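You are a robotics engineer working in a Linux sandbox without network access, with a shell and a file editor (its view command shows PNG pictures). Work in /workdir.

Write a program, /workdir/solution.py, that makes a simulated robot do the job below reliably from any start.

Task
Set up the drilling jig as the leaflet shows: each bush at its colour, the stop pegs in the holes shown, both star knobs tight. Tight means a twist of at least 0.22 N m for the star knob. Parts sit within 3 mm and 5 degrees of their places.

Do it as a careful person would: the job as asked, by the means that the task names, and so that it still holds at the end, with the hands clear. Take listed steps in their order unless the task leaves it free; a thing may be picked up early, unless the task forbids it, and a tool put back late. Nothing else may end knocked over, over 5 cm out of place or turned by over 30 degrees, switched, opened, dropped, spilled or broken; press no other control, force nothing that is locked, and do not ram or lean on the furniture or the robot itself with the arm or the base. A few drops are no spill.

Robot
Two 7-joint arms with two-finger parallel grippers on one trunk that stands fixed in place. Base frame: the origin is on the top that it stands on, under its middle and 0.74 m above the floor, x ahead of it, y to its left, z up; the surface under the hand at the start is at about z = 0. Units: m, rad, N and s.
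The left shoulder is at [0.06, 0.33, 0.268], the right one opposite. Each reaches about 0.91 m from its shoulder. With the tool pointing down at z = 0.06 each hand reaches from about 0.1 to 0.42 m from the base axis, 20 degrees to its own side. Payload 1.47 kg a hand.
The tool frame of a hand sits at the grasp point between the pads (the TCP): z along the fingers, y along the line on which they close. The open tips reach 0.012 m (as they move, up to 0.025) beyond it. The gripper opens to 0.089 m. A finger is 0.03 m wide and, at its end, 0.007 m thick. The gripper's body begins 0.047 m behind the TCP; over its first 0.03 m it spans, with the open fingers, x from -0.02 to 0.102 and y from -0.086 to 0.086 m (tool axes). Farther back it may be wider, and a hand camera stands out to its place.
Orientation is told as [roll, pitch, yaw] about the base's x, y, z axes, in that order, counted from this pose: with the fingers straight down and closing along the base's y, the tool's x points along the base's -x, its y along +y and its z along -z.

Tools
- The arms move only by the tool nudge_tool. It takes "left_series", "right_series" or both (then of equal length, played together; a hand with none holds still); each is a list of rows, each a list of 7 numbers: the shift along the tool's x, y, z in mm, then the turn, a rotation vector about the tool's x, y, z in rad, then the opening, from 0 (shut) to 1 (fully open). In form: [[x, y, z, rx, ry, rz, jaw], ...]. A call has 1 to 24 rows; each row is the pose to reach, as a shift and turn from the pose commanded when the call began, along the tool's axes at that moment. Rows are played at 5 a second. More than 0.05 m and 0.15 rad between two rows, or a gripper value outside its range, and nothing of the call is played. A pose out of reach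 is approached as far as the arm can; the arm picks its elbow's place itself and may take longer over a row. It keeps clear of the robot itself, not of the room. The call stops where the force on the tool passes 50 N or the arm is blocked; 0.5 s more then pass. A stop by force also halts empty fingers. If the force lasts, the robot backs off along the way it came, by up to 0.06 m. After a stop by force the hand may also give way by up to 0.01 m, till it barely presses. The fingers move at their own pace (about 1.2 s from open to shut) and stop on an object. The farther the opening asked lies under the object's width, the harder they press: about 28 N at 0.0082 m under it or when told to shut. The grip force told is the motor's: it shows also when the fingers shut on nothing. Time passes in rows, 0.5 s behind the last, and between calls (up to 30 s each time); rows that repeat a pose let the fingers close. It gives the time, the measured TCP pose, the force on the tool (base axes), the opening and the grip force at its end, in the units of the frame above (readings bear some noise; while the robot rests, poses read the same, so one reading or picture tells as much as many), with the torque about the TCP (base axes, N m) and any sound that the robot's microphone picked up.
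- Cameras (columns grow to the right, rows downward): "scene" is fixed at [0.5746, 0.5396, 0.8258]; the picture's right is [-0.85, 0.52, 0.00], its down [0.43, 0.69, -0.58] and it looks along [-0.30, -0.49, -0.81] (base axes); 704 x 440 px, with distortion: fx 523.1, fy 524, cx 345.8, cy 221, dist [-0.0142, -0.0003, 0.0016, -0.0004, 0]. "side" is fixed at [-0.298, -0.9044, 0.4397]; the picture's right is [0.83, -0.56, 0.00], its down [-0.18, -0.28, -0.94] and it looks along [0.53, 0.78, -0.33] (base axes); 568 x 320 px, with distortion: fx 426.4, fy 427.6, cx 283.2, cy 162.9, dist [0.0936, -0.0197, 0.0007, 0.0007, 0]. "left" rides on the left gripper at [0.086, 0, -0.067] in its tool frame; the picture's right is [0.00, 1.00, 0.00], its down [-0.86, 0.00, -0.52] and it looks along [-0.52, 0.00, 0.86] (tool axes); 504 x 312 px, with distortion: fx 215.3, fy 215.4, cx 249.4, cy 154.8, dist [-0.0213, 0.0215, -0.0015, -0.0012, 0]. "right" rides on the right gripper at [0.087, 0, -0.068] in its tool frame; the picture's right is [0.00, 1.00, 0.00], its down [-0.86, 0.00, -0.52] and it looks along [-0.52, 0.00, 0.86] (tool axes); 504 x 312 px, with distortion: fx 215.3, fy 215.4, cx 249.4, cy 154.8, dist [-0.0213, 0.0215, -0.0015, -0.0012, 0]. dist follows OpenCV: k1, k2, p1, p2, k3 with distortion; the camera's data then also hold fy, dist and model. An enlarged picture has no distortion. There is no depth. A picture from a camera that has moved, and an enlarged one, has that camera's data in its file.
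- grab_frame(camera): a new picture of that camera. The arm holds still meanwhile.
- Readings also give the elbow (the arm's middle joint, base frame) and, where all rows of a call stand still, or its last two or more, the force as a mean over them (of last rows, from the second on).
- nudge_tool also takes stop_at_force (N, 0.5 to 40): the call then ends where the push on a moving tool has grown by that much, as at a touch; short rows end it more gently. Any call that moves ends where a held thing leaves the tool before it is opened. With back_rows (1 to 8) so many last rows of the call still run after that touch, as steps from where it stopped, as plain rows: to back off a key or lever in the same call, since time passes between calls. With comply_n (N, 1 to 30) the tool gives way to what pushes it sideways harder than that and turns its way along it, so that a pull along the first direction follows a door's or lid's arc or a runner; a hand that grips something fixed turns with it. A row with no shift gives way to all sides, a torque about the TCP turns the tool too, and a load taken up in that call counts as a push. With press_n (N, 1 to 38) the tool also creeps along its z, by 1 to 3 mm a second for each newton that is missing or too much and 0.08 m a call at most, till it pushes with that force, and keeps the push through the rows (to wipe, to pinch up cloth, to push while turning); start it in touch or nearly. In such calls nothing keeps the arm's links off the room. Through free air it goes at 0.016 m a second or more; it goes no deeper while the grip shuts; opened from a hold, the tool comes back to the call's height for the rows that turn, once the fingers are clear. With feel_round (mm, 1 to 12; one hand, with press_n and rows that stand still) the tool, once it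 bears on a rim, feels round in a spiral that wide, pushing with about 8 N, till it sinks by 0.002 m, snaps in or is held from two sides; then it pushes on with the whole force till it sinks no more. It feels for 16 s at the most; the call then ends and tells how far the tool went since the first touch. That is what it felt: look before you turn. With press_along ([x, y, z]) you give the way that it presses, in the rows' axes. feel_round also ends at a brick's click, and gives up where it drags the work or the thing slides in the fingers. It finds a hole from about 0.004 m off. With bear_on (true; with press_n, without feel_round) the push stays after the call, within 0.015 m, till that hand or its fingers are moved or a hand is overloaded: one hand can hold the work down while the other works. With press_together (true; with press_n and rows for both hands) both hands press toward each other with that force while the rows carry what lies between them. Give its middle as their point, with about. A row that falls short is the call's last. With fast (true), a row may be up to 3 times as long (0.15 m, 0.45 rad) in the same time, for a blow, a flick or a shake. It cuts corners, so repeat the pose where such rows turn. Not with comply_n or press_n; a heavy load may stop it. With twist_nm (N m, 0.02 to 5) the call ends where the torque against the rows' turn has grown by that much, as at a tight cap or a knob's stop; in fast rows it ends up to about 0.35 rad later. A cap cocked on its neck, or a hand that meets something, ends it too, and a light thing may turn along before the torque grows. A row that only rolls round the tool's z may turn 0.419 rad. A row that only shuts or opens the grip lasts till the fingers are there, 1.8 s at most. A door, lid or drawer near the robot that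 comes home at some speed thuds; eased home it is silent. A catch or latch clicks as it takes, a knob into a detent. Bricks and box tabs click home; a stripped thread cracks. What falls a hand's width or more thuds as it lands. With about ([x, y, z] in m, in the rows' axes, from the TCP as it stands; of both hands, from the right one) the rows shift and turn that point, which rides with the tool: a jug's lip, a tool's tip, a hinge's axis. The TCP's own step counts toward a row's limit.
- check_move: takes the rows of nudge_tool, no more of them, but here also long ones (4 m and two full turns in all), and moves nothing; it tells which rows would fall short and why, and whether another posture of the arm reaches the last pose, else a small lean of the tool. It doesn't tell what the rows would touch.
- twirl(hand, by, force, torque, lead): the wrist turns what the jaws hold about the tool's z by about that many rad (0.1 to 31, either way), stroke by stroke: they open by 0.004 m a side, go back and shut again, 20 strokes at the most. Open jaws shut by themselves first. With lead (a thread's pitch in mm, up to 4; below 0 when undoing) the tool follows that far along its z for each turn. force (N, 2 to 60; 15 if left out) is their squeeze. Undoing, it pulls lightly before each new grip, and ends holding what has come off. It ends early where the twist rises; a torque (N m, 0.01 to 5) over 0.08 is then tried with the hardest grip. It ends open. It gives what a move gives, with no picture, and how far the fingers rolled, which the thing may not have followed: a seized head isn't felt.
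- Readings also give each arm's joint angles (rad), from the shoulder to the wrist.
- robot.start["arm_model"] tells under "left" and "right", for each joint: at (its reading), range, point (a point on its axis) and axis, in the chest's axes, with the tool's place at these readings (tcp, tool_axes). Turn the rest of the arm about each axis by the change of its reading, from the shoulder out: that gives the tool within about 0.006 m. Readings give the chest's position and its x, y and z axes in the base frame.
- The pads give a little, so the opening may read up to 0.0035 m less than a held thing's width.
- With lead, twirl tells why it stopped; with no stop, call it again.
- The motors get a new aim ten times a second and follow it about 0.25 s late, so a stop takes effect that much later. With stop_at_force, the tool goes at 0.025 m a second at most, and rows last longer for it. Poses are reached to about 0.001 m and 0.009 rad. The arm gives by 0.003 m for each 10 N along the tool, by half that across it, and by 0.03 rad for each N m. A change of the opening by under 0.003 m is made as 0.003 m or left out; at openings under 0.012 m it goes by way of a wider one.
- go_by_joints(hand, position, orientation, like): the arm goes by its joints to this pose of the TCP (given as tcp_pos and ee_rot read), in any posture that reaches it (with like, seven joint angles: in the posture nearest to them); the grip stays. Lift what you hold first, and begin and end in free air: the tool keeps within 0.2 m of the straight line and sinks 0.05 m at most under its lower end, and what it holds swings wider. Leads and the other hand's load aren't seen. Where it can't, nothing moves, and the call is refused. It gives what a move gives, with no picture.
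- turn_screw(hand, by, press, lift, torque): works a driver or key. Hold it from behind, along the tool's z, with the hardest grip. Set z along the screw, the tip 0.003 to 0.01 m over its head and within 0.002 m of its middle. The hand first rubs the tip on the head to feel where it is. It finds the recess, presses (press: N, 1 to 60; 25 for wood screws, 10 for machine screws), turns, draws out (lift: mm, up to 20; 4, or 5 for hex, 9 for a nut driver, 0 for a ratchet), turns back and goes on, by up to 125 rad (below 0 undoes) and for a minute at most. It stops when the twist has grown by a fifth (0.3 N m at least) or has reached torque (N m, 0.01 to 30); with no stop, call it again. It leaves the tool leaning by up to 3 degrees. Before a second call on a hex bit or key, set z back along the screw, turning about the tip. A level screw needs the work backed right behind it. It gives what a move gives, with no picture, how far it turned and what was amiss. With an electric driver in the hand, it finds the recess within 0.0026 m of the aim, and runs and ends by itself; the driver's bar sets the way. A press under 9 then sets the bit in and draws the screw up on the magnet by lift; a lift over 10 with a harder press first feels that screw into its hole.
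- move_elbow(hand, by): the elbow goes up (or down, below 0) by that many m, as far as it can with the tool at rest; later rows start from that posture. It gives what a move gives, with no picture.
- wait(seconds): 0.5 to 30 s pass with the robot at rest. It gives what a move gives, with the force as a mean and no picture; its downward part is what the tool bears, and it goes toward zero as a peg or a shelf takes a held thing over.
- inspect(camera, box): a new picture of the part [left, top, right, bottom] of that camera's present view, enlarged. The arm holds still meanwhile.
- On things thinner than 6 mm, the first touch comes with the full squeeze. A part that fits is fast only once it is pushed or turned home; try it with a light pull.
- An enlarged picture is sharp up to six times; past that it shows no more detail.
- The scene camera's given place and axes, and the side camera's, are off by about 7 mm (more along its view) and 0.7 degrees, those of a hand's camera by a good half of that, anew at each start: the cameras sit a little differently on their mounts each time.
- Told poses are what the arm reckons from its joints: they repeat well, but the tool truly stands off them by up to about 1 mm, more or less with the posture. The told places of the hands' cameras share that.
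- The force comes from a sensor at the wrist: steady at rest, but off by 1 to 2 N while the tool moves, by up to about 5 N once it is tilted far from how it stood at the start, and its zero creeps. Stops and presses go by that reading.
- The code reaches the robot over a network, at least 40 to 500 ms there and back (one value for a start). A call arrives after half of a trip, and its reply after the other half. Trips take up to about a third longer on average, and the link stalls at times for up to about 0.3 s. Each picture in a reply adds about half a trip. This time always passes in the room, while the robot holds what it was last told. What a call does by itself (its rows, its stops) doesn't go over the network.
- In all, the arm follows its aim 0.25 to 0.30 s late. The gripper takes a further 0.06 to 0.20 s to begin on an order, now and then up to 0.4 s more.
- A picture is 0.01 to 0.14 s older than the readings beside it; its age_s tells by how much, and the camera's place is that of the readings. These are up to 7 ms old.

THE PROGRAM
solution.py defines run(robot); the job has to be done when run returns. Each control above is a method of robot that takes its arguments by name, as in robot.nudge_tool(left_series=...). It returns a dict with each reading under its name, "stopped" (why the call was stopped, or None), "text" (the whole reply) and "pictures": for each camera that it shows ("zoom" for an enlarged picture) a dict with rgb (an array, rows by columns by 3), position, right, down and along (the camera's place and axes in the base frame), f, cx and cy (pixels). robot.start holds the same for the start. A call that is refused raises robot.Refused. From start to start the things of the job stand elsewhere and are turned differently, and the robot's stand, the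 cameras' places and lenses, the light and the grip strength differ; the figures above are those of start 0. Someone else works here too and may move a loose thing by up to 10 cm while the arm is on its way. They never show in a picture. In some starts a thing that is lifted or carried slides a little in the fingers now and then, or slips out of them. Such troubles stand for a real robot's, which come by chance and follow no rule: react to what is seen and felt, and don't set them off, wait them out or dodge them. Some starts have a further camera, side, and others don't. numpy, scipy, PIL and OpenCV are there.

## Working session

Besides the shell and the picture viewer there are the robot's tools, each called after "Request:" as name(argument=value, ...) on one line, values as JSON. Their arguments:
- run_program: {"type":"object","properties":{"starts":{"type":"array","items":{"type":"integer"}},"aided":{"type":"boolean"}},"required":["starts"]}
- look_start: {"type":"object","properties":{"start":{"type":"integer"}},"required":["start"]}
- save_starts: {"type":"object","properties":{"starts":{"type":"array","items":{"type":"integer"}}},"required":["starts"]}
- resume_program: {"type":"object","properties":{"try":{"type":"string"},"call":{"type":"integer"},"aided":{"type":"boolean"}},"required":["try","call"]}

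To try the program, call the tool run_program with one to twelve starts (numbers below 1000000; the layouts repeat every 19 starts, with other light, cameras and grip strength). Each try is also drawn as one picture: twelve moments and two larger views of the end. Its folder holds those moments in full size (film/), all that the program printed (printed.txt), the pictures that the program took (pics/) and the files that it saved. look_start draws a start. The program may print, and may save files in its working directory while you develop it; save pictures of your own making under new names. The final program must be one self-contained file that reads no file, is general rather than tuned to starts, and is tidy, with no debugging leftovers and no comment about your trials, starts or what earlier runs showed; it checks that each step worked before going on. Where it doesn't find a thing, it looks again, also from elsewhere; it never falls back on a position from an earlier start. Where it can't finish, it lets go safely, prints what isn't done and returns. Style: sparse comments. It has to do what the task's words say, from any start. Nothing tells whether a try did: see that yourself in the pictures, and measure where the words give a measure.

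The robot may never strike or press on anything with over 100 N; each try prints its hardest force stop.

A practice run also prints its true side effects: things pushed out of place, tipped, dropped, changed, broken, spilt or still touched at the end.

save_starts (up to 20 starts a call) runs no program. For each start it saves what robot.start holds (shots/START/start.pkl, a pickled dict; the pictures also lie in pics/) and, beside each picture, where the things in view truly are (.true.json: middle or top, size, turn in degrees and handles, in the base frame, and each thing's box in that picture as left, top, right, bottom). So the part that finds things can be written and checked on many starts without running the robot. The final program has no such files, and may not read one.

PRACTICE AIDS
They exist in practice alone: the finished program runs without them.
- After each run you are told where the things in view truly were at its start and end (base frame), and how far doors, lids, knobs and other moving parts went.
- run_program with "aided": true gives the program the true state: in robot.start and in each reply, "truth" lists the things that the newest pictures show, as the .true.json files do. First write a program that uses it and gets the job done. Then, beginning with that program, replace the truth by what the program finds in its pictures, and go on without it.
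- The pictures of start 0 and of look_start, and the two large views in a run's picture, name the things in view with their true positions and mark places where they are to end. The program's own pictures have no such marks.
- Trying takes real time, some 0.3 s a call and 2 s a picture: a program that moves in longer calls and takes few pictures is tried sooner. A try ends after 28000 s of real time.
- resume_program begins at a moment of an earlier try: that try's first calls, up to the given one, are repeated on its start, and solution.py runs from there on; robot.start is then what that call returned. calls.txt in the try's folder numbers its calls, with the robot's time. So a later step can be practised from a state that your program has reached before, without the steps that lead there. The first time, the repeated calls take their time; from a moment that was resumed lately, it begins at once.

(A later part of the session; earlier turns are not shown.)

```bash
cd /workdir && cat src/30_fit.py src/50_handle.py exp/trace.py exp/e6r.py
```

```text
# ---------------------------------------------------------------- fitting shapes to edges

def sample(image, pixels):
    p = np.asarray(pixels, np.float32)
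    flat = p.reshape(-1, 2)
    pad = -len(flat) % 1024 + 1024
    grid = np.vstack([flat, np.zeros((pad, 2), np.float32)]).reshape(-1, 1024, 2)
    out = cv2.remap(image, grid, None, cv2.INTER_LINEAR, borderMode=cv2.BORDER_REPLICATE)
    return out.reshape(-1, *image.shape[2:])[:len(flat)].reshape(p.shape[:-1] + image.shape[2:])


def smooth_of(view):
    if not hasattr(view, 'smooth'):
        view.smooth = cv2.GaussianBlur(view.rgb.astype(np.float32), (0, 0), 0.8)
    return view.smooth


def visible_edges(view, shape, T, screens=()):
    """Points in the part's frame, their pixels, the normals (toward a polygon's inside) and the dark sides."""
    eye = view.T[:3, 3]
    rows = shape.seen_from(apply(inv(T), eye))
    points = apply(T, rows[:, :3])
    pixels = view.project(points)
    keep = view.inside(pixels, 3) & ((points - eye) @ view.T[:3, 2] > 0.02)
    for s in (*screens, *getattr(view, 'screens', ())):
        keep &= ~s.hides(eye, points, 0.6 * MM)
    tangent = unit(view.project(points + rows[:, 3:6] @ T[:3, :3].T * 1e-4) - pixels)
    normal = np.column_stack([tangent[:, 1], -tangent[:, 0]])
    return rows[keep, :3], pixels[keep], normal[keep], rows[keep, 6]


def edge_profiles(view, pixels, normal, dark, reach):
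    """Edge strength along each normal, at half-pixel offsets."""
    offsets = np.arange(-int(2 * reach) - 1, int(2 * reach) + 2) * 0.5
    line = pixels[:, None] + np.r_[offsets[0] - 1, offsets[0] - 0.5, offsets, offsets[-1] + 0.5,
                                   offsets[-1] + 1][:, None] * normal[:, None]
    side = np.column_stack([-normal[:, 1], normal[:, 0]])[:, None]
    colour = sum(sample(smooth_of(view), line + k * side) for k in (-1.2, 0, 1.2)) / 3
    step = colour[:, 4:] - colour[:, :-4]
    strength = np.linalg.norm(step, axis=-1) / np.sqrt(colour.mean(-1).mean(-1, keepdims=True) + 20)
    strength[step.sum(-1) * dark[:, None] > 0] *= 0.2
    return offsets, strength


def match_edges(view, pixels, normal, dark, reach):
    """Offset of the best edge along each normal, and a weight for it."""
    offsets, s = edge_profiles(view, pixels, normal, dark, reach)
    peaks = (s[:, 1:-1] >= s[:, :-2]) & (s[:, 1:-1] > s[:, 2:])
    merit = np.sqrt(s[:, 1:-1]) * peaks * np.exp(-0.7 * (offsets[1:-1] / reach) ** 2)
    i, n = merit.argmax(1) + 1, np.arange(len(s))
    a, b, c = s[n, i - 1], s[n, i], s[n, i + 1]
    offset = offsets[i] + 0.5 * np.clip(0.5 * (a - c) / np.minimum(a - 2 * b + c, -1e-6), -1, 1)
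    return offset, np.clip((b - 0.35) / 1.0, 0, 1) * (merit.max(1) > 0)


def moved_by(T, d):
    return pose(T[:3, 3] + d[:3], turn(d[3:]) @ T[:3, :3])


def scale_at(view, point):
    """Pixels per metre."""
    return view.f[0] / max((point - view.T[:3, 3]) @ view.T[:3, 2], 0.03)


def fit(views, shape, T, slack, reach, screens=(), axes=np.eye(3)):
    """Refines a pose. slack: its prior spread in mm and degrees along the given axes; reach: search width in m.

    Returns the pose and the share of the visible edges that were found where it puts them."""
    slack = np.array(slack, float) * ([MM] * 3 + [np.pi / 180] * 3)
    basis = np.kron(np.eye(2), axes)[:, slack > 0] * slack[slack > 0]
    x = np.zeros(basis.shape[1])
    for shrink in (1, 0.7, 0.45, 0.25, 0.12, 0, 0):
        found = []
        for view in views:
            now = moved_by(T, basis @ x)
            points, pixels, normal, dark = visible_edges(view, shape, now, screens)
            if len(points):
                width = np.clip(reach * shrink * scale_at(view, now[:3, 3]), 2.0, 60)
                offset, weight = match_edges(view, pixels, normal, dark, width)
                found.append((view, points, pixels + offset[:, None] * normal, normal, weight, np.full(len(points), width)))
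        if not found:
            return T, 0.0
        weight, width = (np.concatenate([f[k] for f in found]) for k in (4, 5))

        def misses(x):
            now = moved_by(T, basis @ x)
            return np.concatenate([((v.project(apply(now, p)) - u) * n).sum(1) for v, p, u, n, _, _ in found])

        r = misses(x)
        J = np.column_stack([(misses(x + e * 1e-3) - r) / 1e-3 for e in np.eye(len(x))])
        step = np.zeros(len(x))
        for soft in (0.6, 0.4, 0.3, 0.25, 0.25):
            w = weight / (1 + ((r + J @ step) / (soft * width)) ** 2) ** 2 / (0.4 * width + 0.7) ** 2
            step = -np.linalg.solve(J.T @ (J * w[:, None]) + np.eye(len(x)), J.T @ (w * r) + x)
        x = x + step
    hits = weight * np.exp(-0.5 * ((r + J @ step) / 1.0) ** 2)
    return moved_by(T, basis @ x), float(hits.sum() / max(len(hits), 20))
# ---------------------------------------------------------------- picking and placing

# Per kind, in mm: width between the pads, height of the fingertips on the part, its way from first touch to its seat.
HOLDS = {'fence': (18, 18.0, 13.0), 'riser': (36, 10.0, STUD_TOP - PLATE_TOP), 'bar': (38, 1.0, STUD_TOP - 48),
         'washer': (24, -3.0, STUD_TOP - BAR_TOP), 'knob': (35, 9.0, STUD_TOP - BAR_TOP - 2.5), 'peg': (22, 16.5, 14.0),
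         **{colour: (22, 15.2, 13.5) for colour in BORES}}
TURNS = {'fence': 2, 'bar': 2, 'riser': 4, 'knob': 6}


def grasp_pose(kind, yaw, lean=0.0, side=0.0, along=0.0, low=None):
    """The part's pose in the tool's frame. side: where its axis crosses the pads' ends, toward their lower corner."""
    width, usual, _ = HOLDS[kind]
    height = (usual if low is None else low) + (16 - side) * np.sin(abs(lean))
    R = tool_down(yaw, lean)
    on_pads = np.array([-np.copysign(side, lean) * MM, 0, tip_reach(width * MM)])
    return inv(pose(np.array([0, along, height]) * MM - R @ on_pads, R))


def upright_grasps(thing):
    """(cost, grasp) for a part that stands as it will in the jig."""
    n = TURNS.get(thing.kind, 24)
    first = np.pi / 2 if n == 2 else 0.0
    leans = [(0.0, 0, 0.0), (0.0, 7, 0.2), (0.0, -7, 0.2)] + [(s * lean, 8, 2.5 * lean) for lean in (0.15, 0.3, 0.45) for s in (-1, 1)]
    for k, (lean, side, cost), along in itertools.product(range(n), leans, (0, -25, 25) if n == 2 else (0,)):
        yield cost + abs(along) / 50, grasp_pose(thing.kind, first + 2 * np.pi * k / n, lean, side, along)


def corners_of(thing, T=None, grow=1.25):
    points = np.vstack([s.surface(1.0) for s in thing.solids(T)])
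    middle = (points.min(0) + points.max(0)) / 2
    return middle + (points - middle) * grow


class Hands:
    """Takes parts and sets them down."""

    def __init__(self, room):
        self.room = room

    def hand_room(self, T, gap, solids, rise=(0.0, 0.02, 0.05)):
        """Free space round the hand at a pose and on its way down to it; the body counts as needing 5 mm more."""
        fingers, least = finger_points(round(gap / MM)), 0.012
        for dz in rise:
            at = shifted(T, Z * dz)
            least = min(clearance(apply(at, fingers), solids, least), clearance(apply(at, HAND_POINTS), solids, least + 0.005) - 0.005)
            if least < 0:
                break
        return least

    def pose_cost(self, arm, T, gaps, solids):
        """What speaks against a tool pose (None if it can't be had), and the opening to use there."""
        if abs(arm.polar(T)[5]) > 2.7:
            return None, None
        room, gap = max((self.hand_room(T, g, solids) + 0.15 * g, g) for g in gaps)
        room -= 0.15 * gap
        if room < 0.8 * MM:
            return None, None
        return 1.2 * np.exp(-room / 0.002) + 0.1 * (arm.polar(T)[5] / 2) ** 4 + 30 * (max(gaps) - gap), gap

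    def screens(self, without=()):
        return [s for t in self.room.things if t not in without for s in t.solids()]

    def measure_held(self, arm):
        thing = arm.held
        thing.T = arm.T @ arm.grasp
        view = arm.look(corners_of(thing))
        T, score = fit([view], thing.shape, view.tool @ arm.grasp, (3, 1, 3, 1, 4, 1), 3 * MM, axes=view.tool[:3, :3])
        log('held', thing.kind, round(score, 2), (inv(view.tool) @ T)[:3, 3] * 1e3 - arm.grasp[:3, 3] * 1e3, np.degrees(turn_of((inv(view.tool) @ T)[:3, :3] @ arm.grasp[:3, :3].T)))
        arm.grasp = inv(view.tool) @ T
        return score
import pickle, time
np.set_printoptions(precision=3, suppress=True, linewidth=220)
LOG = open('log.txt', 'a'); SHOTS = []; T0 = time.time(); NCALL = [0]
def log(*a):
    print(*a, file=LOG, flush=True)
_call = Arm.call
def call(self, name, **kw):
    t = time.time()
    try:
        r = _call(self, name, **kw)
    except Trouble as e:
        log('   !! refused', name, e); raise
    NCALL[0] += 1
    opts = {k: v for k, v in kw.items() if not k.endswith('series') and k not in ('position', 'orientation', 'like', 'hand', 'camera')}
    head = f'   #{NCALL[0]} {self.side[0]} {name} {time.time() - t:.1f}s'
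    if name == 'check_move':
        if 'fall short' in r['text']: log(head, r['text'][17:200])
    elif name not in ('inspect', 'grab_frame'):
        known = ('time_s', 'left_', 'right_', 'chest', 'left joints', 'right joints')
        extra = ' | '.join(l for l in r['text'].split('\n') if not l.startswith(known + ('head pan', 'stops so far'))).replace('; the commanded pose is now the measured one', '').replace("; the commanded pose now lies on the row's line, as far along as the tool got", '').replace('the force on the tool changed by as much as was asked', 'touch').replace('it sank and bears again, or is held from two sides', 'sank')
        log(head, f"t={r.get('time_s')}", len(kw.get(self.side + '_series', [])), opts or '', 'p', self.T[:3, 3] * 1e3, 'F', self.force, 'gap %.1f' % (self.gap * 1e3), 'q', self.q.round(2), extra)
    return r
Arm.call = call
_look = Arm.look
def look(self, *a, **k):
    v = _look(self, *a, **k)
    import sys
    f = sys._getframe(1)
    SHOTS.append(dict(tag=f'{f.f_back.f_code.co_name}.{f.f_code.co_name}', call=NCALL[0], hand=self.side, data=dict(rgb=v.rgb, position=v.told[:3, 3], right=v.told[:3, 0], down=v.told[:3, 1], along=v.told[:3, 2], f=v.f[0], fy=v.f[1], cx=v.centre[0], cy=v.centre[1], dist=v.dist),
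                      T={self.side: v.tool}, gap={self.side: self.gap}, mount=self.mount.copy(), truth=self.state.get('truth')))
    log(f'   #{NCALL[0]} {self.side[0]} picture {len(SHOTS) - 1} {SHOTS[-1]["tag"]} zoom {v.f[0] / 215.3:.1f}')
    return v
Arm.look = look
def save_shots():
    pickle.dump(SHOTS, open('shots.pkl', 'wb')); pickle.dump(ERR, open('err.pkl', 'wb')); log('real time', time.time() - T0, 'cpu', time.process_time())

_aimed = Arm.aimed_at
def aimed_at(self, T, stopped):
    if not stopped: ERR.append((NCALL[0], self.side, (T[:3, 3] - self.aim[:3, 3]) * 1e3, (self.T[:3, 3] - T[:3, 3]) * 1e3, np.degrees(turn_of(self.T[:3, :3] @ T[:3, :3].T))))
    _aimed(self, T, stopped)
ERR = []; Arm.aimed_at = aimed_at
def importable():
    import sys, types
    M = types.ModuleType(Arm.__module__); M.__dict__.update(globals()); sys.modules[Arm.__module__] = M
def checkpoint(obj, arms):
    importable()
    keep = [a.robot for a in arms]
    for a in arms: a.robot = None
    pickle.dump(obj, open(f'check_{NCALL[0]}.pkl', 'wb'))
    for a, r in zip(arms, keep): a.robot = r
    log('CHECKPOINT', NCALL[0])

def run(robot):
    import re, types
    log(list(robot.start), list(robot.start.get('pictures', {})))
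    pic = robot.grab_frame(camera='right')['pictures']['right']
    for n in (23, 42, 61):
        st = pickle.load(open(f'/workdir/shots/{n}/start.pkl', 'rb'))
        if abs(st['pictures']['right']['cx'] - pic['cx']) < 1e-6 and abs(st['pictures']['right']['f'] - pic['f']) < 1e-6: break
    log('start', n)
    room = Room(types.SimpleNamespace(start=st)); H = Hands(room); L, R = room.arms
    L.state.update({k: v for k, v in robot.start.items() if k != 'pictures'})
    for arm in room.arms: arm.robot = robot; arm.aim = arm.T
    line = [l for l in open(f'/workdir/runs/011_start{n}/log.txt') if l.startswith('calibrated right')][0]
    v = np.array([float(x) for x in re.findall(r'-?\d+\.\d*', line)])
    R.mount = pose(v[:3] * MM, turn(np.radians(v[3:6]))); R.opening = R.gap
    room.plate = Thing('plate', flat_pose(*v[6:9] * MM, np.radians(v[9]))); room.things.append(room.plate)
    from_truth(room, [t for t in st['truth'] if 'bush' in t['name'] or t['name'] == 'leaflet'] if 'truth' in st else [])
    if not room.leaflet is not None:
        from_truth(room, [t for t in pickle.load(open('/workdir/runs/011_start23/shots.pkl', 'rb'))[0]['truth'] if t['name'] == 'leaflet'] + [dict(name=c + ' drill bush', centre=p, yaw=0) for c, p in dict(red=[0.514, -0.281, 0.013], yellow=[0.398, -0.196, 0.022], green=[0.398, -0.275, 0.022], blue=[0.482, -0.178, 0.013]).items()] + [dict(name='bush holder', centre=[0.422, -0.255, 0.011], yaw=-90)])
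    at = lambda x, y, z: room.plate.T @ pose(np.array([x, y, z]) * MM)
    bar = Thing('bar', at(10, 0, 48)); room.things += [bar] + [Thing('knob', at(*s, 64.5)) for s in STUDS]
    get = lambda k: [t for t in room.things if t.kind == k]
    try:
        for i, (c, h) in enumerate(zip(BORES, BUSH_HOLES)):
            bush_trials(room, H, R, get(c)[0], bar.T @ pose(np.array([*h, 0.5]) * MM), bar, [i, (i + 1) % 4])
    except Trouble as e:
        log('TROUBLE', e)
    finally:
        save_shots()
```

```bash
cd /workdir && cat exp/e6.py dev.py sheet.py t8.py t9.py exp/e3.py
```

```text
NAMES = {'pinned fence': ('fence', 18.5), 'riser block': ('riser', 15), 'guide bar': ('bar', 7), 'wide washer': ('washer', 1.25), 'star knob': ('knob', 12.5), 'brass stop peg': ('peg', 16), 'bush holder': ('holder', 11), **{c + ' drill bush': (c, 13.25) for c in BORES}}
def from_truth(room, truth):
    for t in truth:
        yaw = np.radians(t['yaw'])
        if t['name'] == 'leaflet':
            room.leaflet = flat_pose(*t['centre'][:2], 0, yaw + np.pi / 2) @ pose((-0.0965, 0, 0))
        if t['name'] in NAMES:
            kind, h = NAMES[t['name']]
            if kind in ('fence', 'bar', 'holder'): yaw += np.pi / 2
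            room.things.append(Thing(kind, flat_pose(*t['centre'][:2], t['centre'][2] - h * MM, yaw)))

RNG = np.random.default_rng(1); VAR = {}
def true_of(arm, goal):
    return [(t['name'], t['centre'], t['tilt'], t['foot_top_z']) for t in arm.state.get('truth', []) if np.hypot(*(np.array(t['centre'][:2]) - goal[:2, 3])) < 0.02]

def calibrate(room, arm):
    T = room.plate.T; views = []
    c = apply(T, [0, 0, 0.018])
    for yaw, pitch, d, dy in ((0, 0.54, 0.36, 0), (0, 0.2, 0.19, 0.08), (0, 0.2, 0.19, -0.08), (1.57, 0.0, 0.22, 0), (3.14, 0.3, 0.19, 0.08), (3.14, 0.3, 0.19, -0.08), (-1.57, 0.0, 0.22, 0), (-1.57, 0.5, 0.3, 0)):
        if room.go_to_see(arm, c + Y * dy, d, lambda back, R: abs(wrap(yaw_of(R) - np.pi - yaw)), pitches=(pitch,)):
            views.append(arm.look(corners_of(room.plate, grow=1.05)))
    sh = SHAPES['plate']; M = np.eye(4)
    for reach in (0.006, 0.003, 0.001, 0.001):
        obs = []
        for v in views:
            v.mount = M
            own, _ = fit([v], sh, T, (4, 4, 4, 0.3, 0.3, 1), reach)
            p, u, n, dk = visible_edges(v, sh, own); o, w = match_edges(v, u, n, dk, 2.0)
            obs.append((v, p, u + o[:, None] * n, n, w))
        def res(x):
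            Mx = M @ pose(x[:3] * MM, turn(x[3:6] * MM)); Tn = moved_by(T, np.r_[x[6:9], 0, 0, x[9]] * MM); r = []
            for v, p, u, n, w in obs:
                v.mount = Mx; r.append(((v.project(apply(Tn, p)) - u) * n).sum(1) * w)
            return np.r_[np.concatenate(r), x * 0.05]
        x = least_squares(res, np.zeros(10), loss='soft_l1', f_scale=0.5).x
        M = M @ pose(x[:3] * MM, turn(x[3:6] * MM)); T = moved_by(T, np.r_[x[6:9], 0, 0, x[9]] * MM)
    arm.mount = M; room.plate.T = T
    log('calibrated', arm.side, len(views), M[:3, 3] * 1e3, np.degrees(turn_of(M[:3, :3])), T[:3, 3] * 1e3, np.degrees(yaw_of(T)))


def pick(room, H, arm, thing, goal):
    width, low, entry = HOLDS[thing.kind]; width *= MM
    solids = room.solids([thing]); best = []
    n = TURNS.get(thing.kind, 12)
    for cost, G in upright_grasps(thing):
        if cost > 0.1: continue
        c, gap = H.pose_cost(arm, thing.T @ inv(G), [width + 0.008, width + 0.014], solids)
        if c is not None: best.append((cost + c, len(best), G, gap))
    for _, _, G, gap in sorted(best):
        if room.posture(arm, thing.T @ inv(G)) is None: continue
        places = [(H.pose_cost(arm, shifted(g, Z * 0.004 * (thing.kind == 'washer')) @ inv(G), [width + 0.006], solids)[0], k, g) for k in range(n) for g in [goal @ flat_pose(0, 0, 0, 2 * np.pi * k / n)] if not (thing.kind == 'bar' and k)]
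        places = [p for p in places if p[0] is not None and room.posture(arm, p[2] @ inv(G)) is not None]
        if places and room.travel(arm, shifted(thing.T @ inv(G), Z * (0.12 if n == 2 else 0.07))): break
    else:
        raise Trouble('no grasp ' + thing.kind)
    arm.set_gap(gap + 0.02)
    v = arm.look(corners_of(thing, grow=1.3))
    T, sc = fit([v], thing.shape, thing.T, (3, 3, 0.3, 0, 0, 3), 3 * MM); thing.T = T
    arm.opening = gap
    at = T @ inv(G)
    arm.follow([shifted(at, Z * 0.03)])
    arm.follow([at], step=0.01, stop_at_force=10)
    arm.set_gap(0.0)
    arm.held, arm.grasp = thing, inv(arm.T) @ thing.T
    arm.follow([shifted(arm.aim, Z * 0.07)], step=0.02)
    H.measure_held(arm)
    return min(places)[2]

def bring(room, H, arm, goal, base):
    thing = arm.held; entry = HOLDS[thing.kind][2] * MM
    rel = inv(base.T) @ goal
    room.travel(arm, shifted(goal @ inv(arm.grasp), Z * (entry + 0.05)))
    H.measure_held(arm)
    v = arm.look(goal[:3, 3] + np.array([[x, y, 0] for x in (-.05, .05) for y in (-.05, .05)]))
    T, sc = fit([v], base.shape, base.T, (1, 1, 0.4, 0, 0, 0.3), 1.5 * MM, H.screens([base])); log('base', round(sc, 2), (T - base.T)[:3, 3] * 1e3, np.degrees(yaw_of(T)))
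    return T @ rel

def state(tag, arm, goal, look=True):
    if look: arm.look(goal[:3, 3] + np.array([[x, y, z] for x in (-.02, .02) for y in (-.02, .02) for z in (0, 0.04)]))
    log('>>', tag, ((arm.T @ arm.grasp)[:3, 3] - goal[:3, 3]) * 1e3, 'F', arm.force, [t[1:] for t in true_of(arm, goal) if t[0] not in ('guide bar',) or arm.held and arm.held.kind == 'bar'][-1:] if look else '')

def let_go(arm, goal):
    thing = arm.held
    arm.set_gap(HOLDS[thing.kind][0] * MM + 0.008); arm.held = None; thing.T = goal

def simple(room, H, arm, thing, goal):
    goal = bring(room, H, arm, pick(room, H, arm, thing, goal), room.plate)
    at = goal @ inv(arm.grasp); entry = HOLDS[thing.kind][2] * MM
    arm.follow([shifted(at, Z * (entry + 0.003))]); state('above ' + thing.kind, arm, goal)
    st = arm.follow([shifted(at, Z * (entry - 0.005))], step=0.001, stop_at_force=3); state('probe', arm, goal, False)
    if thing.kind == 'knob':
        z0 = arm.T[2, 3]; first = True
        for stroke in range(13):
            by = 2 * np.pi / 3 if first else 4 * np.pi / 3
            r = arm.call('nudge_tool', **{arm.side + '_series': [[0, 0, 1.25 * by * (i + 1) / 12 / 2 / np.pi, 0, 0, by * (i + 1) / 12, 0] for i in range(12)]}, twist_nm=0.3)
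            log('>> stroke', stroke, arm.T[:3, 3] * 1e3, arm.force, arm.state[arm.side + '_ft_torque'], arm.q, r['stopped'])
            if r['stopped']: break
            arm.aim = arm.T; arm.set_gap(0.047); first = False
            arm.call('nudge_tool', **{arm.side + '_series': [[0, 0, 0, 0, 0, -4 * np.pi / 3 * (i + 1) / 11, arm.opening / FULL_GAP] for i in range(11)]})
            arm.aim = arm.T; arm.set_gap(0.0)
        arm.aim = arm.T; state('tight', arm, goal)
    elif st:
        arm.nudge([arm.aim] * 4, press_n=8, feel_round=4); state('felt', arm, goal)
    else:
        arm.follow([shifted(at, Z * 0.003)], step=0.005, stop_at_force=5); arm.follow([shifted(at, -Z * 0.002)], step=0.001, stop_at_force=4); state('slid', arm, goal)
    let_go(arm, goal)
    arm.follow([shifted(arm.aim, Z * 0.08)], step=0.02); state('left', arm, goal)
    if thing.kind == 'bar':
        thing.T = fit([arm.look(corners_of(thing))], thing.shape, thing.T, (2, 2, 0.5, 0, 0, 1), 3 * MM)[0]

def bush_trials(room, H, arm, thing, goal, bar, variants):
    for variant in variants:
        g = bring(room, H, arm, pick(room, H, arm, thing, goal), bar)
        at = g @ inv(arm.grasp)
        arm.follow([shifted(at, Z * 0.016)]); state(f'== {thing.kind} variant {variant} above', arm, g)
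        st = arm.follow([shifted(at, -Z * 0.001)], step=0.001, stop_at_force=3); state('probe', arm, g)
        if variant == 1:
            G = arm.aim @ arm.grasp
            arm.nudge([G @ flat_pose(0, 0, 0, 0.25 * np.sin(i * np.pi / 6)) @ inv(arm.grasp) for i in range(1, 25)], press_n=6, comply_n=1.5); arm.aim = arm.T; state('twisted', arm, g)
        if variant == 2:
            arm.nudge([arm.aim] * 4, press_n=6, feel_round=2); arm.aim = arm.T; state('felt', arm, g)
        if variant == 3:
            arm.nudge([arm.aim] * 10, press_n=8, comply_n=1); arm.aim = arm.T; state('complied', arm, g)
        let_go(arm, g); state('let go', arm, g)
        top = pose(g[:3, 3] + Z * (0.0265 + tip_reach(0.0)), arm.aim[:3, :3])
        arm.follow([shifted(top, Z * 0.03)]); arm.set_gap(0.0); arm.grasp = inv(top) @ g
        arm.follow([shifted(top, Z * 0.015)])
        for f in (4, 10, 20, 35):
            arm.nudge([arm.aim] * 8, press_n=f); arm.aim = arm.T; state(f'pushed {f}', arm, g)
            if arm.T[2, 3] - top[2, 3] < 0.0007: break
        arm.follow([shifted(arm.aim, Z * 0.06)]); arm.set_gap(0.04)

def run(robot):
    room = Room(robot); H = Hands(room); L, R = room.arms
    HOLDS['washer'] = (24, -2.0, HOLDS['washer'][2])
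    try:
        for arm in room.arms:
            arm.follow([shifted(arm.T, Z * max(0.0, 0.37 - arm.T[2, 3]))])
        for arm in room.arms:
            room.park(arm)
        room.plate = Thing('plate', flat_pose(0.355, 0.05, 0)); room.things.append(room.plate)
        from_truth(room, robot.start['truth'])
        for arm in room.arms: calibrate(room, arm)
        get = lambda k: [t for t in room.things if t.kind == k]
        at = lambda x, y, z: room.plate.T @ pose(np.array([x, y, z]) * MM)
        for t, s in zip(get('riser'), STUDS): simple(room, H, L, t, at(*s, 18))
        bar = get('bar')[0]
        simple(room, H, L, bar, at(10, 0, 48))
        room.go_to_see(L, np.array([0.28, 0.31, 0.02]), 0.3); L.look()
        if not get('washer'): from_truth(room, [t for t in L.state['truth'] if t['name'] == 'wide washer'])
        for t, s in zip(get('washer'), STUDS): simple(room, H, L, t, at(*s, 62))
        for t, s in zip(get('knob'), STUDS[::-1]): simple(room, H, R, t, at(*s, 64.5))
        checkpoint(room, room.arms)
        for i, (c, h) in enumerate(zip(BORES, BUSH_HOLES)):
            bush_trials(room, H, R, get(c)[0], bar.T @ pose(np.array([*h, 0.5]) * MM), bar, [i, (i + 1) % 4])
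    except Trouble as e:
        log('TROUBLE', e)
    finally:
        save_shots()
import pickle, sys, time, json, glob
from lib import *
from sheet import sheet
np.set_printoptions(precision=3, suppress=True, linewidth=200)
def load(run,start='*'): return pickle.load(open(glob.glob(f'runs/{run:03d}_start{start}/shots.pkl')[0],'rb'))
def draw(view, items, k=1, screens=()):
    im=cv2.resize(view.rgb,None,fx=k,fy=k,interpolation=cv2.INTER_CUBIC)
    for shape,T in items:
        p,u,n,d=visible_edges(view,shape,T,screens)
        for a in (u+0.5)*k-0.5: cv2.circle(im,(int(a[0]*16),int(a[1]*16)),16,(0,255,0),-1,cv2.LINE_AA,4)
    return im
def ortho(view,z,x0,x1,y0,y1,res,T=np.eye(4)):
    xs=np.arange(x1,x0,-res); ys=np.arange(y1,y0,-res)
    P=np.stack([*np.meshgrid(xs,ys,indexing='ij'),np.full((len(xs),len(ys)),z)],-1)
    P=apply(T,P)
    u=view.project(P); ok=view.inside(u)&((P-view.T[:3,3])@view.T[:3,2]>0)
    return sample(view.rgb,u)*ok[...,None].astype(np.uint8)

def finger_solids(gap):
    h=gap/2*1e3; tip=np.sqrt(55**2-(h-9)**2)-29.9
    return [box((-16,16),(s*h,s*(h+9)),(tip-25,tip+0.5)) for s in(-1,1)]+[box((-16,16),(s*h,s*(h+22)),(tip-70,tip-25)) for s in(-1,1)]
def sview(s,mount=None):
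    v=View(s['data'],mount); v.screens=[b.moved(s['T'][s['hand']]) for b in finger_solids(s['gap'][s['hand']])]; return v
def ba(views,make,dims,T,free_mount,free_pose=(1,1,1,1,1,1),reaches=(14,8,4,2,2),pervw=False,verbose=True):
    """make(dims)->Shape with static edges only; dims dict mm"""
    keys=list(dims); d0=np.array([dims[k] for k in keys],float); M0=views[0].mount.copy()
    x=np.zeros(12+len(keys))
    def st(x):
        M=M0@pose(x[:3]*1e-3,turn(x[3:6]*1e-3)); 
        for v in views: v.mount=M
        return make(dict(zip(keys,d0+x[12:]))), moved_by(T,x[6:12]*1e-3), M
    pw=np.r_[np.full(6,0.02 if free_mount else 1e3),np.where(np.array(free_pose)>0,0.02,1e3),np.full(len(keys),0.05)]
    for reach in reaches:
        sh,Tn,M=st(x); obs=[]
        for v in views:
            p,u,n,dk=visible_edges(v,sh,Tn)
            idx=np.array([np.argmin(np.abs(sh.edges[:,:3]-a).sum(1)) for a in p],int)
            if len(p)==0: continue
            o,w=match_edges(v,u,n,dk,reach); obs.append((v,idx,u+o[:,None]*n,n,w))
        def res(x,split=False):
            sh,Tn,M=st(x)
            r=[((v.project(apply(Tn,sh.edges[i,:3]))-u)*n).sum(1)*w for v,i,u,n,w in obs]
            return r if split else np.r_[np.concatenate(r),x*pw]
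        x=least_squares(res,x,loss='cauchy',f_scale=reach/4,max_nfev=12).x
    r=res(x,True); sh,Tn,M=st(x)
    if verbose:
        print('mount',M[:3,3]*1e3,np.degrees(turn_of(M[:3,:3])),'pose',Tn[:3,3]*1e3,np.degrees(turn_of(Tn[:3,:3])))
        print({k:round(float(v),2) for k,v in zip(keys,d0+x[12:])}); print('mad',np.array([np.median(np.abs(a)) for a in r]))
    return sh,Tn,M
import sys,pickle,cv2,numpy as np
def sheet(ims,out,cols=3,size=(468,290),labels=None):
    o=[]
    for i,im in enumerate(ims):
        im=cv2.resize(np.ascontiguousarray(im),size,interpolation=cv2.INTER_AREA if im.shape[1]>size[0] else cv2.INTER_CUBIC)
        if labels: cv2.putText(im,str(labels[i]),(4,16),0,0.5,(255,255,0),1,cv2.LINE_AA)
        o.append(im)
    while len(o)%cols: o.append(o[0]*0)
    cv2.imwrite(out,np.vstack([np.hstack(o[i:i+cols]) for i in range(0,len(o),cols)])[...,::-1])
if __name__=='__main__':
    S=pickle.load(open(sys.argv[1]+'/shots.pkl','rb'))
    idx=eval(sys.argv[2]); cols=int(sys.argv[3]) if len(sys.argv)>3 else 3
    w=int(sys.argv[4]) if len(sys.argv)>4 else 468
    sheet([S[i]['data']['rgb'] for i in idx],'tmp/a.png',cols,(w,int(w*312/504)),[f"{i} {S[i]['tag']}" for i in idx]); print(len(S))
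from dev import *
def cal(views,T,sh=SHAPES['plate'],fixz=False,ff=False,reaches=(0.006,0.003,0.001,0.001)):
    M=np.eye(4); f0=[v.f.copy() for v in views]; k=0
    for reach in reaches:
        obs=[]
        for v in views:
            v.mount=M
            own,_=fit([v],sh,T,(4,4,4,0.3,0.3,1),reach)
            p,u,n,dk=visible_edges(v,sh,own); o,w=match_edges(v,u,n,dk,2.0)
            obs.append((v,p,u+o[:,None]*n,n,w))
        def res(x):
            Mx=M@pose(x[:3]*MM,turn(x[3:6]*MM)); Tn=moved_by(T,np.r_[x[6:8],0 if fixz else x[8],0,0,x[9]]*MM); r=[]
            for (v,p,u,n,w),f in zip(obs,f0):
                v.mount=Mx; v.f=f*(1+ff*x[10]*1e-3); r.append(((v.project(apply(Tn,p))-u)*n).sum(1)*w)
            return np.r_[np.concatenate(r),x*0.02]
        x=least_squares(res,np.zeros(11),loss='soft_l1',f_scale=0.5).x; r=res(x)
        M=M@pose(x[:3]*MM,turn(x[3:6]*MM)); T=moved_by(T,np.r_[x[6:8],0 if fixz else x[8],0,0,x[9]]*MM)
    return M,T,np.median(np.abs(r)),x[10]*ff
if __name__=='__main__':
  for st in (23,42,61):
    S=load(11,st); E=pickle.load(open(f'runs/011_start{st}/err.pkl','rb'))
    for side in ('left','right'):
        ss=[s for s in S if s['hand']==side and 'calibrate' in s['tag']]
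        for use in (0,1):
            V=[]
            for s in ss:
                v=sview(s); e=[e for e in E if e[0]<s['call'] and e[1]==side][-1]
                if use:
                    tool=s['T'][side]; aim=pose(tool[:3,3]-e[3]*MM,turn(-np.radians(e[4]))@tool[:3,:3]); v.told=aim@inv(tool)@v.told
                V.append(v)
            M,T,mad,_=cal(V,flat_pose(0.355,0.05,0))
            d=np.array([(fit([v],SHAPES['plate'],T,(4,4,0,0,0,1),0.002)[0]-T)[:2,3]*1e3 for v in V])
            print(st,side,'aim ' if use else 'told',M[:3,3]*1e3,np.degrees(turn_of(M[:3,:3])),T[:3,3]*1e3,'mad %.3f'%mad,'scatter',d.std(0))
from t8 import *
NAMES = {'pinned fence': ('fence', 18.5), 'riser block': ('riser', 15), 'guide bar': ('bar', 7), 'wide washer': ('washer', 1.25), 'star knob': ('knob', 12.5), 'brass stop peg': ('peg', 16), **{c + ' drill bush': (c, 13.25) for c in BORES}}
runs=[(9,4),(10,23),(10,42),(10,61),(10,80)]
out={}
for run,st in runs:
    S=load(run,st)
    for variant in ('free','fixz','f'):
        M={};K={}
        for side in ('left','right'):
            V=[sview(s) for s in S if s['hand']==side and 'calibrate' in s['tag']]
            M[side],T,mad,K[side]=cal(V,flat_pose(0.355,0.05,0),fixz=variant=='fixz',ff=variant=='f')
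            print(run,st,variant,side,M[side][:3,3]*1e3,T[:3,3]*1e3,'mad %.3f'%mad,'f %.1f'%K[side])
        for i,s in enumerate(S):
            if 'measure_held' not in s['tag']: continue
            tool=s['T'][s['hand']]; v=sview(s,M[s['hand']]); v.f=v.f*(1+K[s['hand']]*1e-3)
            c=[t for t in s['truth'] if t['name'] in NAMES and np.linalg.norm(np.array(t['centre'])-apply(tool,[0,0,0.025]))<0.03 and t['tilt']<3]
            if not c: continue
            t=c[0]; kind,h=NAMES[t['name']]
            if kind in('fence','bar'): continue
            T0=flat_pose(*t['centre'][:2],t['centre'][2]-h*MM,np.radians(t['yaw']))
            T,sc=fit([v],SHAPES[kind],T0,(3,3,3,0,0,3),3*MM)
            out.setdefault((variant,kind if kind not in BORES else 'bush'),[]).append(np.r_[tool[:3,:3].T@(T-T0)[:3,3]*1e3,apply(inv(tool),T[:3,3])[1]*1e3,sc])
for k,a in sorted(out.items()): a=np.array(a); print(k,len(a),a.mean(0),a.std(0))
def run(robot):
    room = Room(robot)
    th = {t['name']: t for t in robot.start['truth']}
    try:
        for arm in room.arms:
            arm.follow([shifted(arm.T, Z * max(0.0, 0.37 - arm.T[2, 3]))])
        for arm in room.arms:
            room.park(arm)
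        arm = room.arms[1]
        log(room.go_to_see(arm, np.array([0.3, 0.0, 0]), 0.46)); v = arm.look()
        z = 0.018; xs, ys = np.arange(0.1, 0.55, 0.002), np.arange(-0.4, 0.5, 0.002)
        P = np.stack([*np.meshgrid(xs, ys, indexing='ij'), np.full((len(xs), len(ys)), z)], -1)
        g = sample(v.rgb, v.project(P)).astype(np.float32)[..., 2]
        m = ndimage.minimum_filter(cv2.medianBlur(g.astype(np.uint8), 15), (50, 120)).astype(float)
        m = ndimage.uniform_filter((m > 0.8 * m[:150].max()) * 1.0, 15)[:150]
        i, j = np.array(np.nonzero(m > 0.99 * m.max())).mean(1)
        T, sc = fit([v], SHAPES['plate'], flat_pose(0.1 + i * 0.002, -0.4 + j * 0.002, 0), (20, 20, 0, 0, 0, 5), 0.025)
        log('plate', T[:3, 3], sc)
        room.plate = Thing('plate', T); room.things.append(room.plate)
        if sc < 0.5: return
        for arm in room.arms[::-1]:
            s = 1 if arm.side == 'left' else -1
            for x, y in [(-0.19, 0.14), (0.1, 0.14), (0.1, 0.45), (-0.19, 0.45)]:
                p = apply(T, [x, s * y, 0]); p[0] = max(p[0], 0.15)
                ok = any(room.go_to_see(arm, p, d) for d in (0.36, 0.44)); log(p, ok)
                if ok: arm.look()
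            for yaw in (0, 1.57, 3.14, -1.57):
                for pitch in (0.0, 0.54):
                    c = apply(T, [0, 0, 0.018])
                    ok = room.go_to_see(arm, c, 0.26, lambda back, R: abs(wrap(yaw_of(R) - np.pi - yaw)), pitches=(pitch,)); log(yaw, pitch, ok)
                    if ok: arm.look(apply(T, SHAPES['plate'].edges[:, :3]) * 1.0 + 0, 1.5) if 0 else arm.look(c + (apply(T, SHAPES['plate'].edges[:, :3]) - c) * 1.1)
    finally:
        save_shots()
```

View /workdir/start0/pics/000_scene.png

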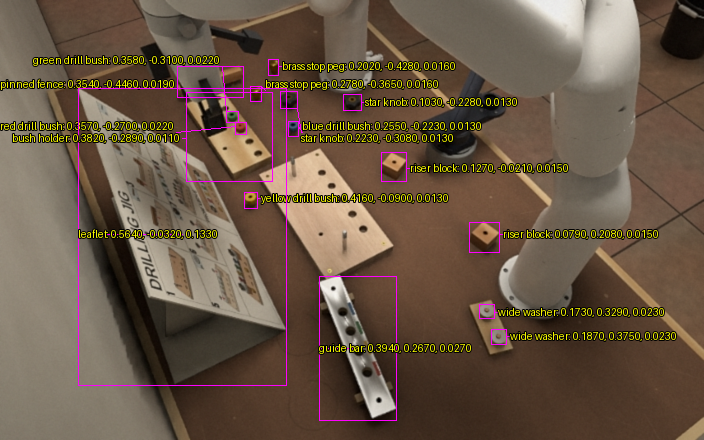

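```bash
cd /workdir && ls runs shots shots/0 shots/0/pics && cat shots/0/pics/*scene*.true.json | head -c 3000
```

```text
runs:
002_start9
003_start9
004_start17
005_start1
006_start2
007_start2
008_start21
008_start27
008_start33
008_start37
009_start4
010_start23
010_start42
010_start61
010_start80
011_start23
011_start42
011_start61
013_start23

shots:
0
1
10
11
12
13
14
15
16
17
18
2
23
3
4
42
5
6
61
7
8
9

shots/0:
pics
start.pkl

shots/0/pics:
000_left.json
000_left.png
000_left.true.json
000_right.json
000_right.png
000_right.true.json
000_scene.json
000_scene.png
000_scene.true.json
000_side.json
000_side.png
000_side.true.json
{"time_s": 0.0, "things": [{"name": "pinned fence", "centre": [0.354, -0.446, 0.019], "size": [0.15, 0.018, 0.037], "yaw": 177.0, "tilt": 0, "foot_top_z": [0.0, 0.037], "box": [177, 66, 243, 97]}, {"name": "red drill bush", "centre": [0.357, -0.27, 0.022], "size": [0.022, 0.022, 0.026], "yaw": -88.0, "tilt": 0, "foot_top_z": [0.009, 0.035], "box": [235, 122, 246, 134]}, {"name": "yellow drill bush", "centre": [0.416, -0.09, 0.013], "size": [0.022, 0.022, 0.026], "yaw": -71.0, "tilt": 0, "foot_top_z": [0.0, 0.027], "box": [244, 192, 257, 208]}, {"name": "green drill bush", "centre": [0.358, -0.31, 0.022], "size": [0.022, 0.022, 0.026], "yaw": -88.0, "tilt": 0, "foot_top_z": [0.009, 0.035], "box": [226, 111, 238, 122]}, {"name": "blue drill bush", "centre": [0.255, -0.223, 0.013], "size": [0.022, 0.022, 0.026], "yaw": -108.0, "tilt": 0, "foot_top_z": [0.0, 0.027], "box": [288, 121, 298, 136]}, {"name": "guide bar", "centre": [0.394, 0.267, 0.027], "size": [0.24, 0.038, 0.014], "yaw": -100.0, "tilt": 0, "foot_top_z": [0.02, 0.034], "box": [319, 276, 396, 420]}, {"name": "riser block", "centre": [0.079, 0.208, 0.015], "size": [0.036, 0.036,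 0.03], "yaw": -76.0, "tilt": 0, "foot_top_z": [0.0, 0.03], "box": [469, 222, 499, 252]}, {"name": "wide washer", "centre": [0.187, 0.375, 0.023], "size": [0.024, 0.024, 0.002], "yaw": -106.0, "tilt": 0, "foot_top_z": [0.022, 0.025], "box": [491, 329, 506, 344]}, {"name": "brass stop peg", "centre": [0.202, -0.428, 0.016], "size": [0.022, 0.022, 0.032], "yaw": 141.0, "tilt": 0, "foot_top_z": [0.0, 0.032], "box": [268, 59, 278, 75]}, {"name": "riser block", "centre": [0.127, -0.021, 0.015], "size": [0.036, 0.036, 0.03], "yaw": 115.0, "tilt": 0, "foot_top_z": [0.0, 0.03], "box": [381, 152, 406, 181]}, {"name": "wide washer", "centre": [0.173, 0.329, 0.023], "size": [0.024, 0.024, 0.002], "yaw": -106.0, "tilt": 0, "foot_top_z": [0.022, 0.025], "box": [479, 304, 494, 318]}, {"name": "brass stop peg", "centre": [0.278, -0.365, 0.016], "size": [0.022, 0.022, 0.032], "yaw": 126.0, "tilt": 0, "foot_top_z": [0.0, 0.032], "box": [250, 86, 261, 101]}, {"name": "star knob", "centre": [0.103, -0.228, 0.013], "size": [0.04, 0.035, 0.025], "yaw": -45.0, "tilt": 0, "foot_top_z": [0.0, 0.025], "box": [343, 94, 361, 110]}, {"name": "star knob", "centre": [0.223, -0.308, 0.013], "size": [0.04, 0.035, 0.025], "yaw": 132.0, "tilt": 0, "foot_top_z": [0.0, 0.025], "box": [280, 91, 297, 108]}, {"name": "leaflet", "centre": [0.564, -0.032, 0.133], "size": [0.42, 0.193, 0.265], "yaw": -93.0, "tilt": 0, "foot_top_z": [0.0, 0.265], "box": [78, 88, 286, 385]}, {"name": "bush holder", "centre": [0.382, -0.289, 0.011], "size": [0.244, 0.088, 0.022], "yaw": -88.0, "tilt": 0, "foot_top_z": [0.0, 0.022], "box": [186, 92, 272, 181]}]}
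```

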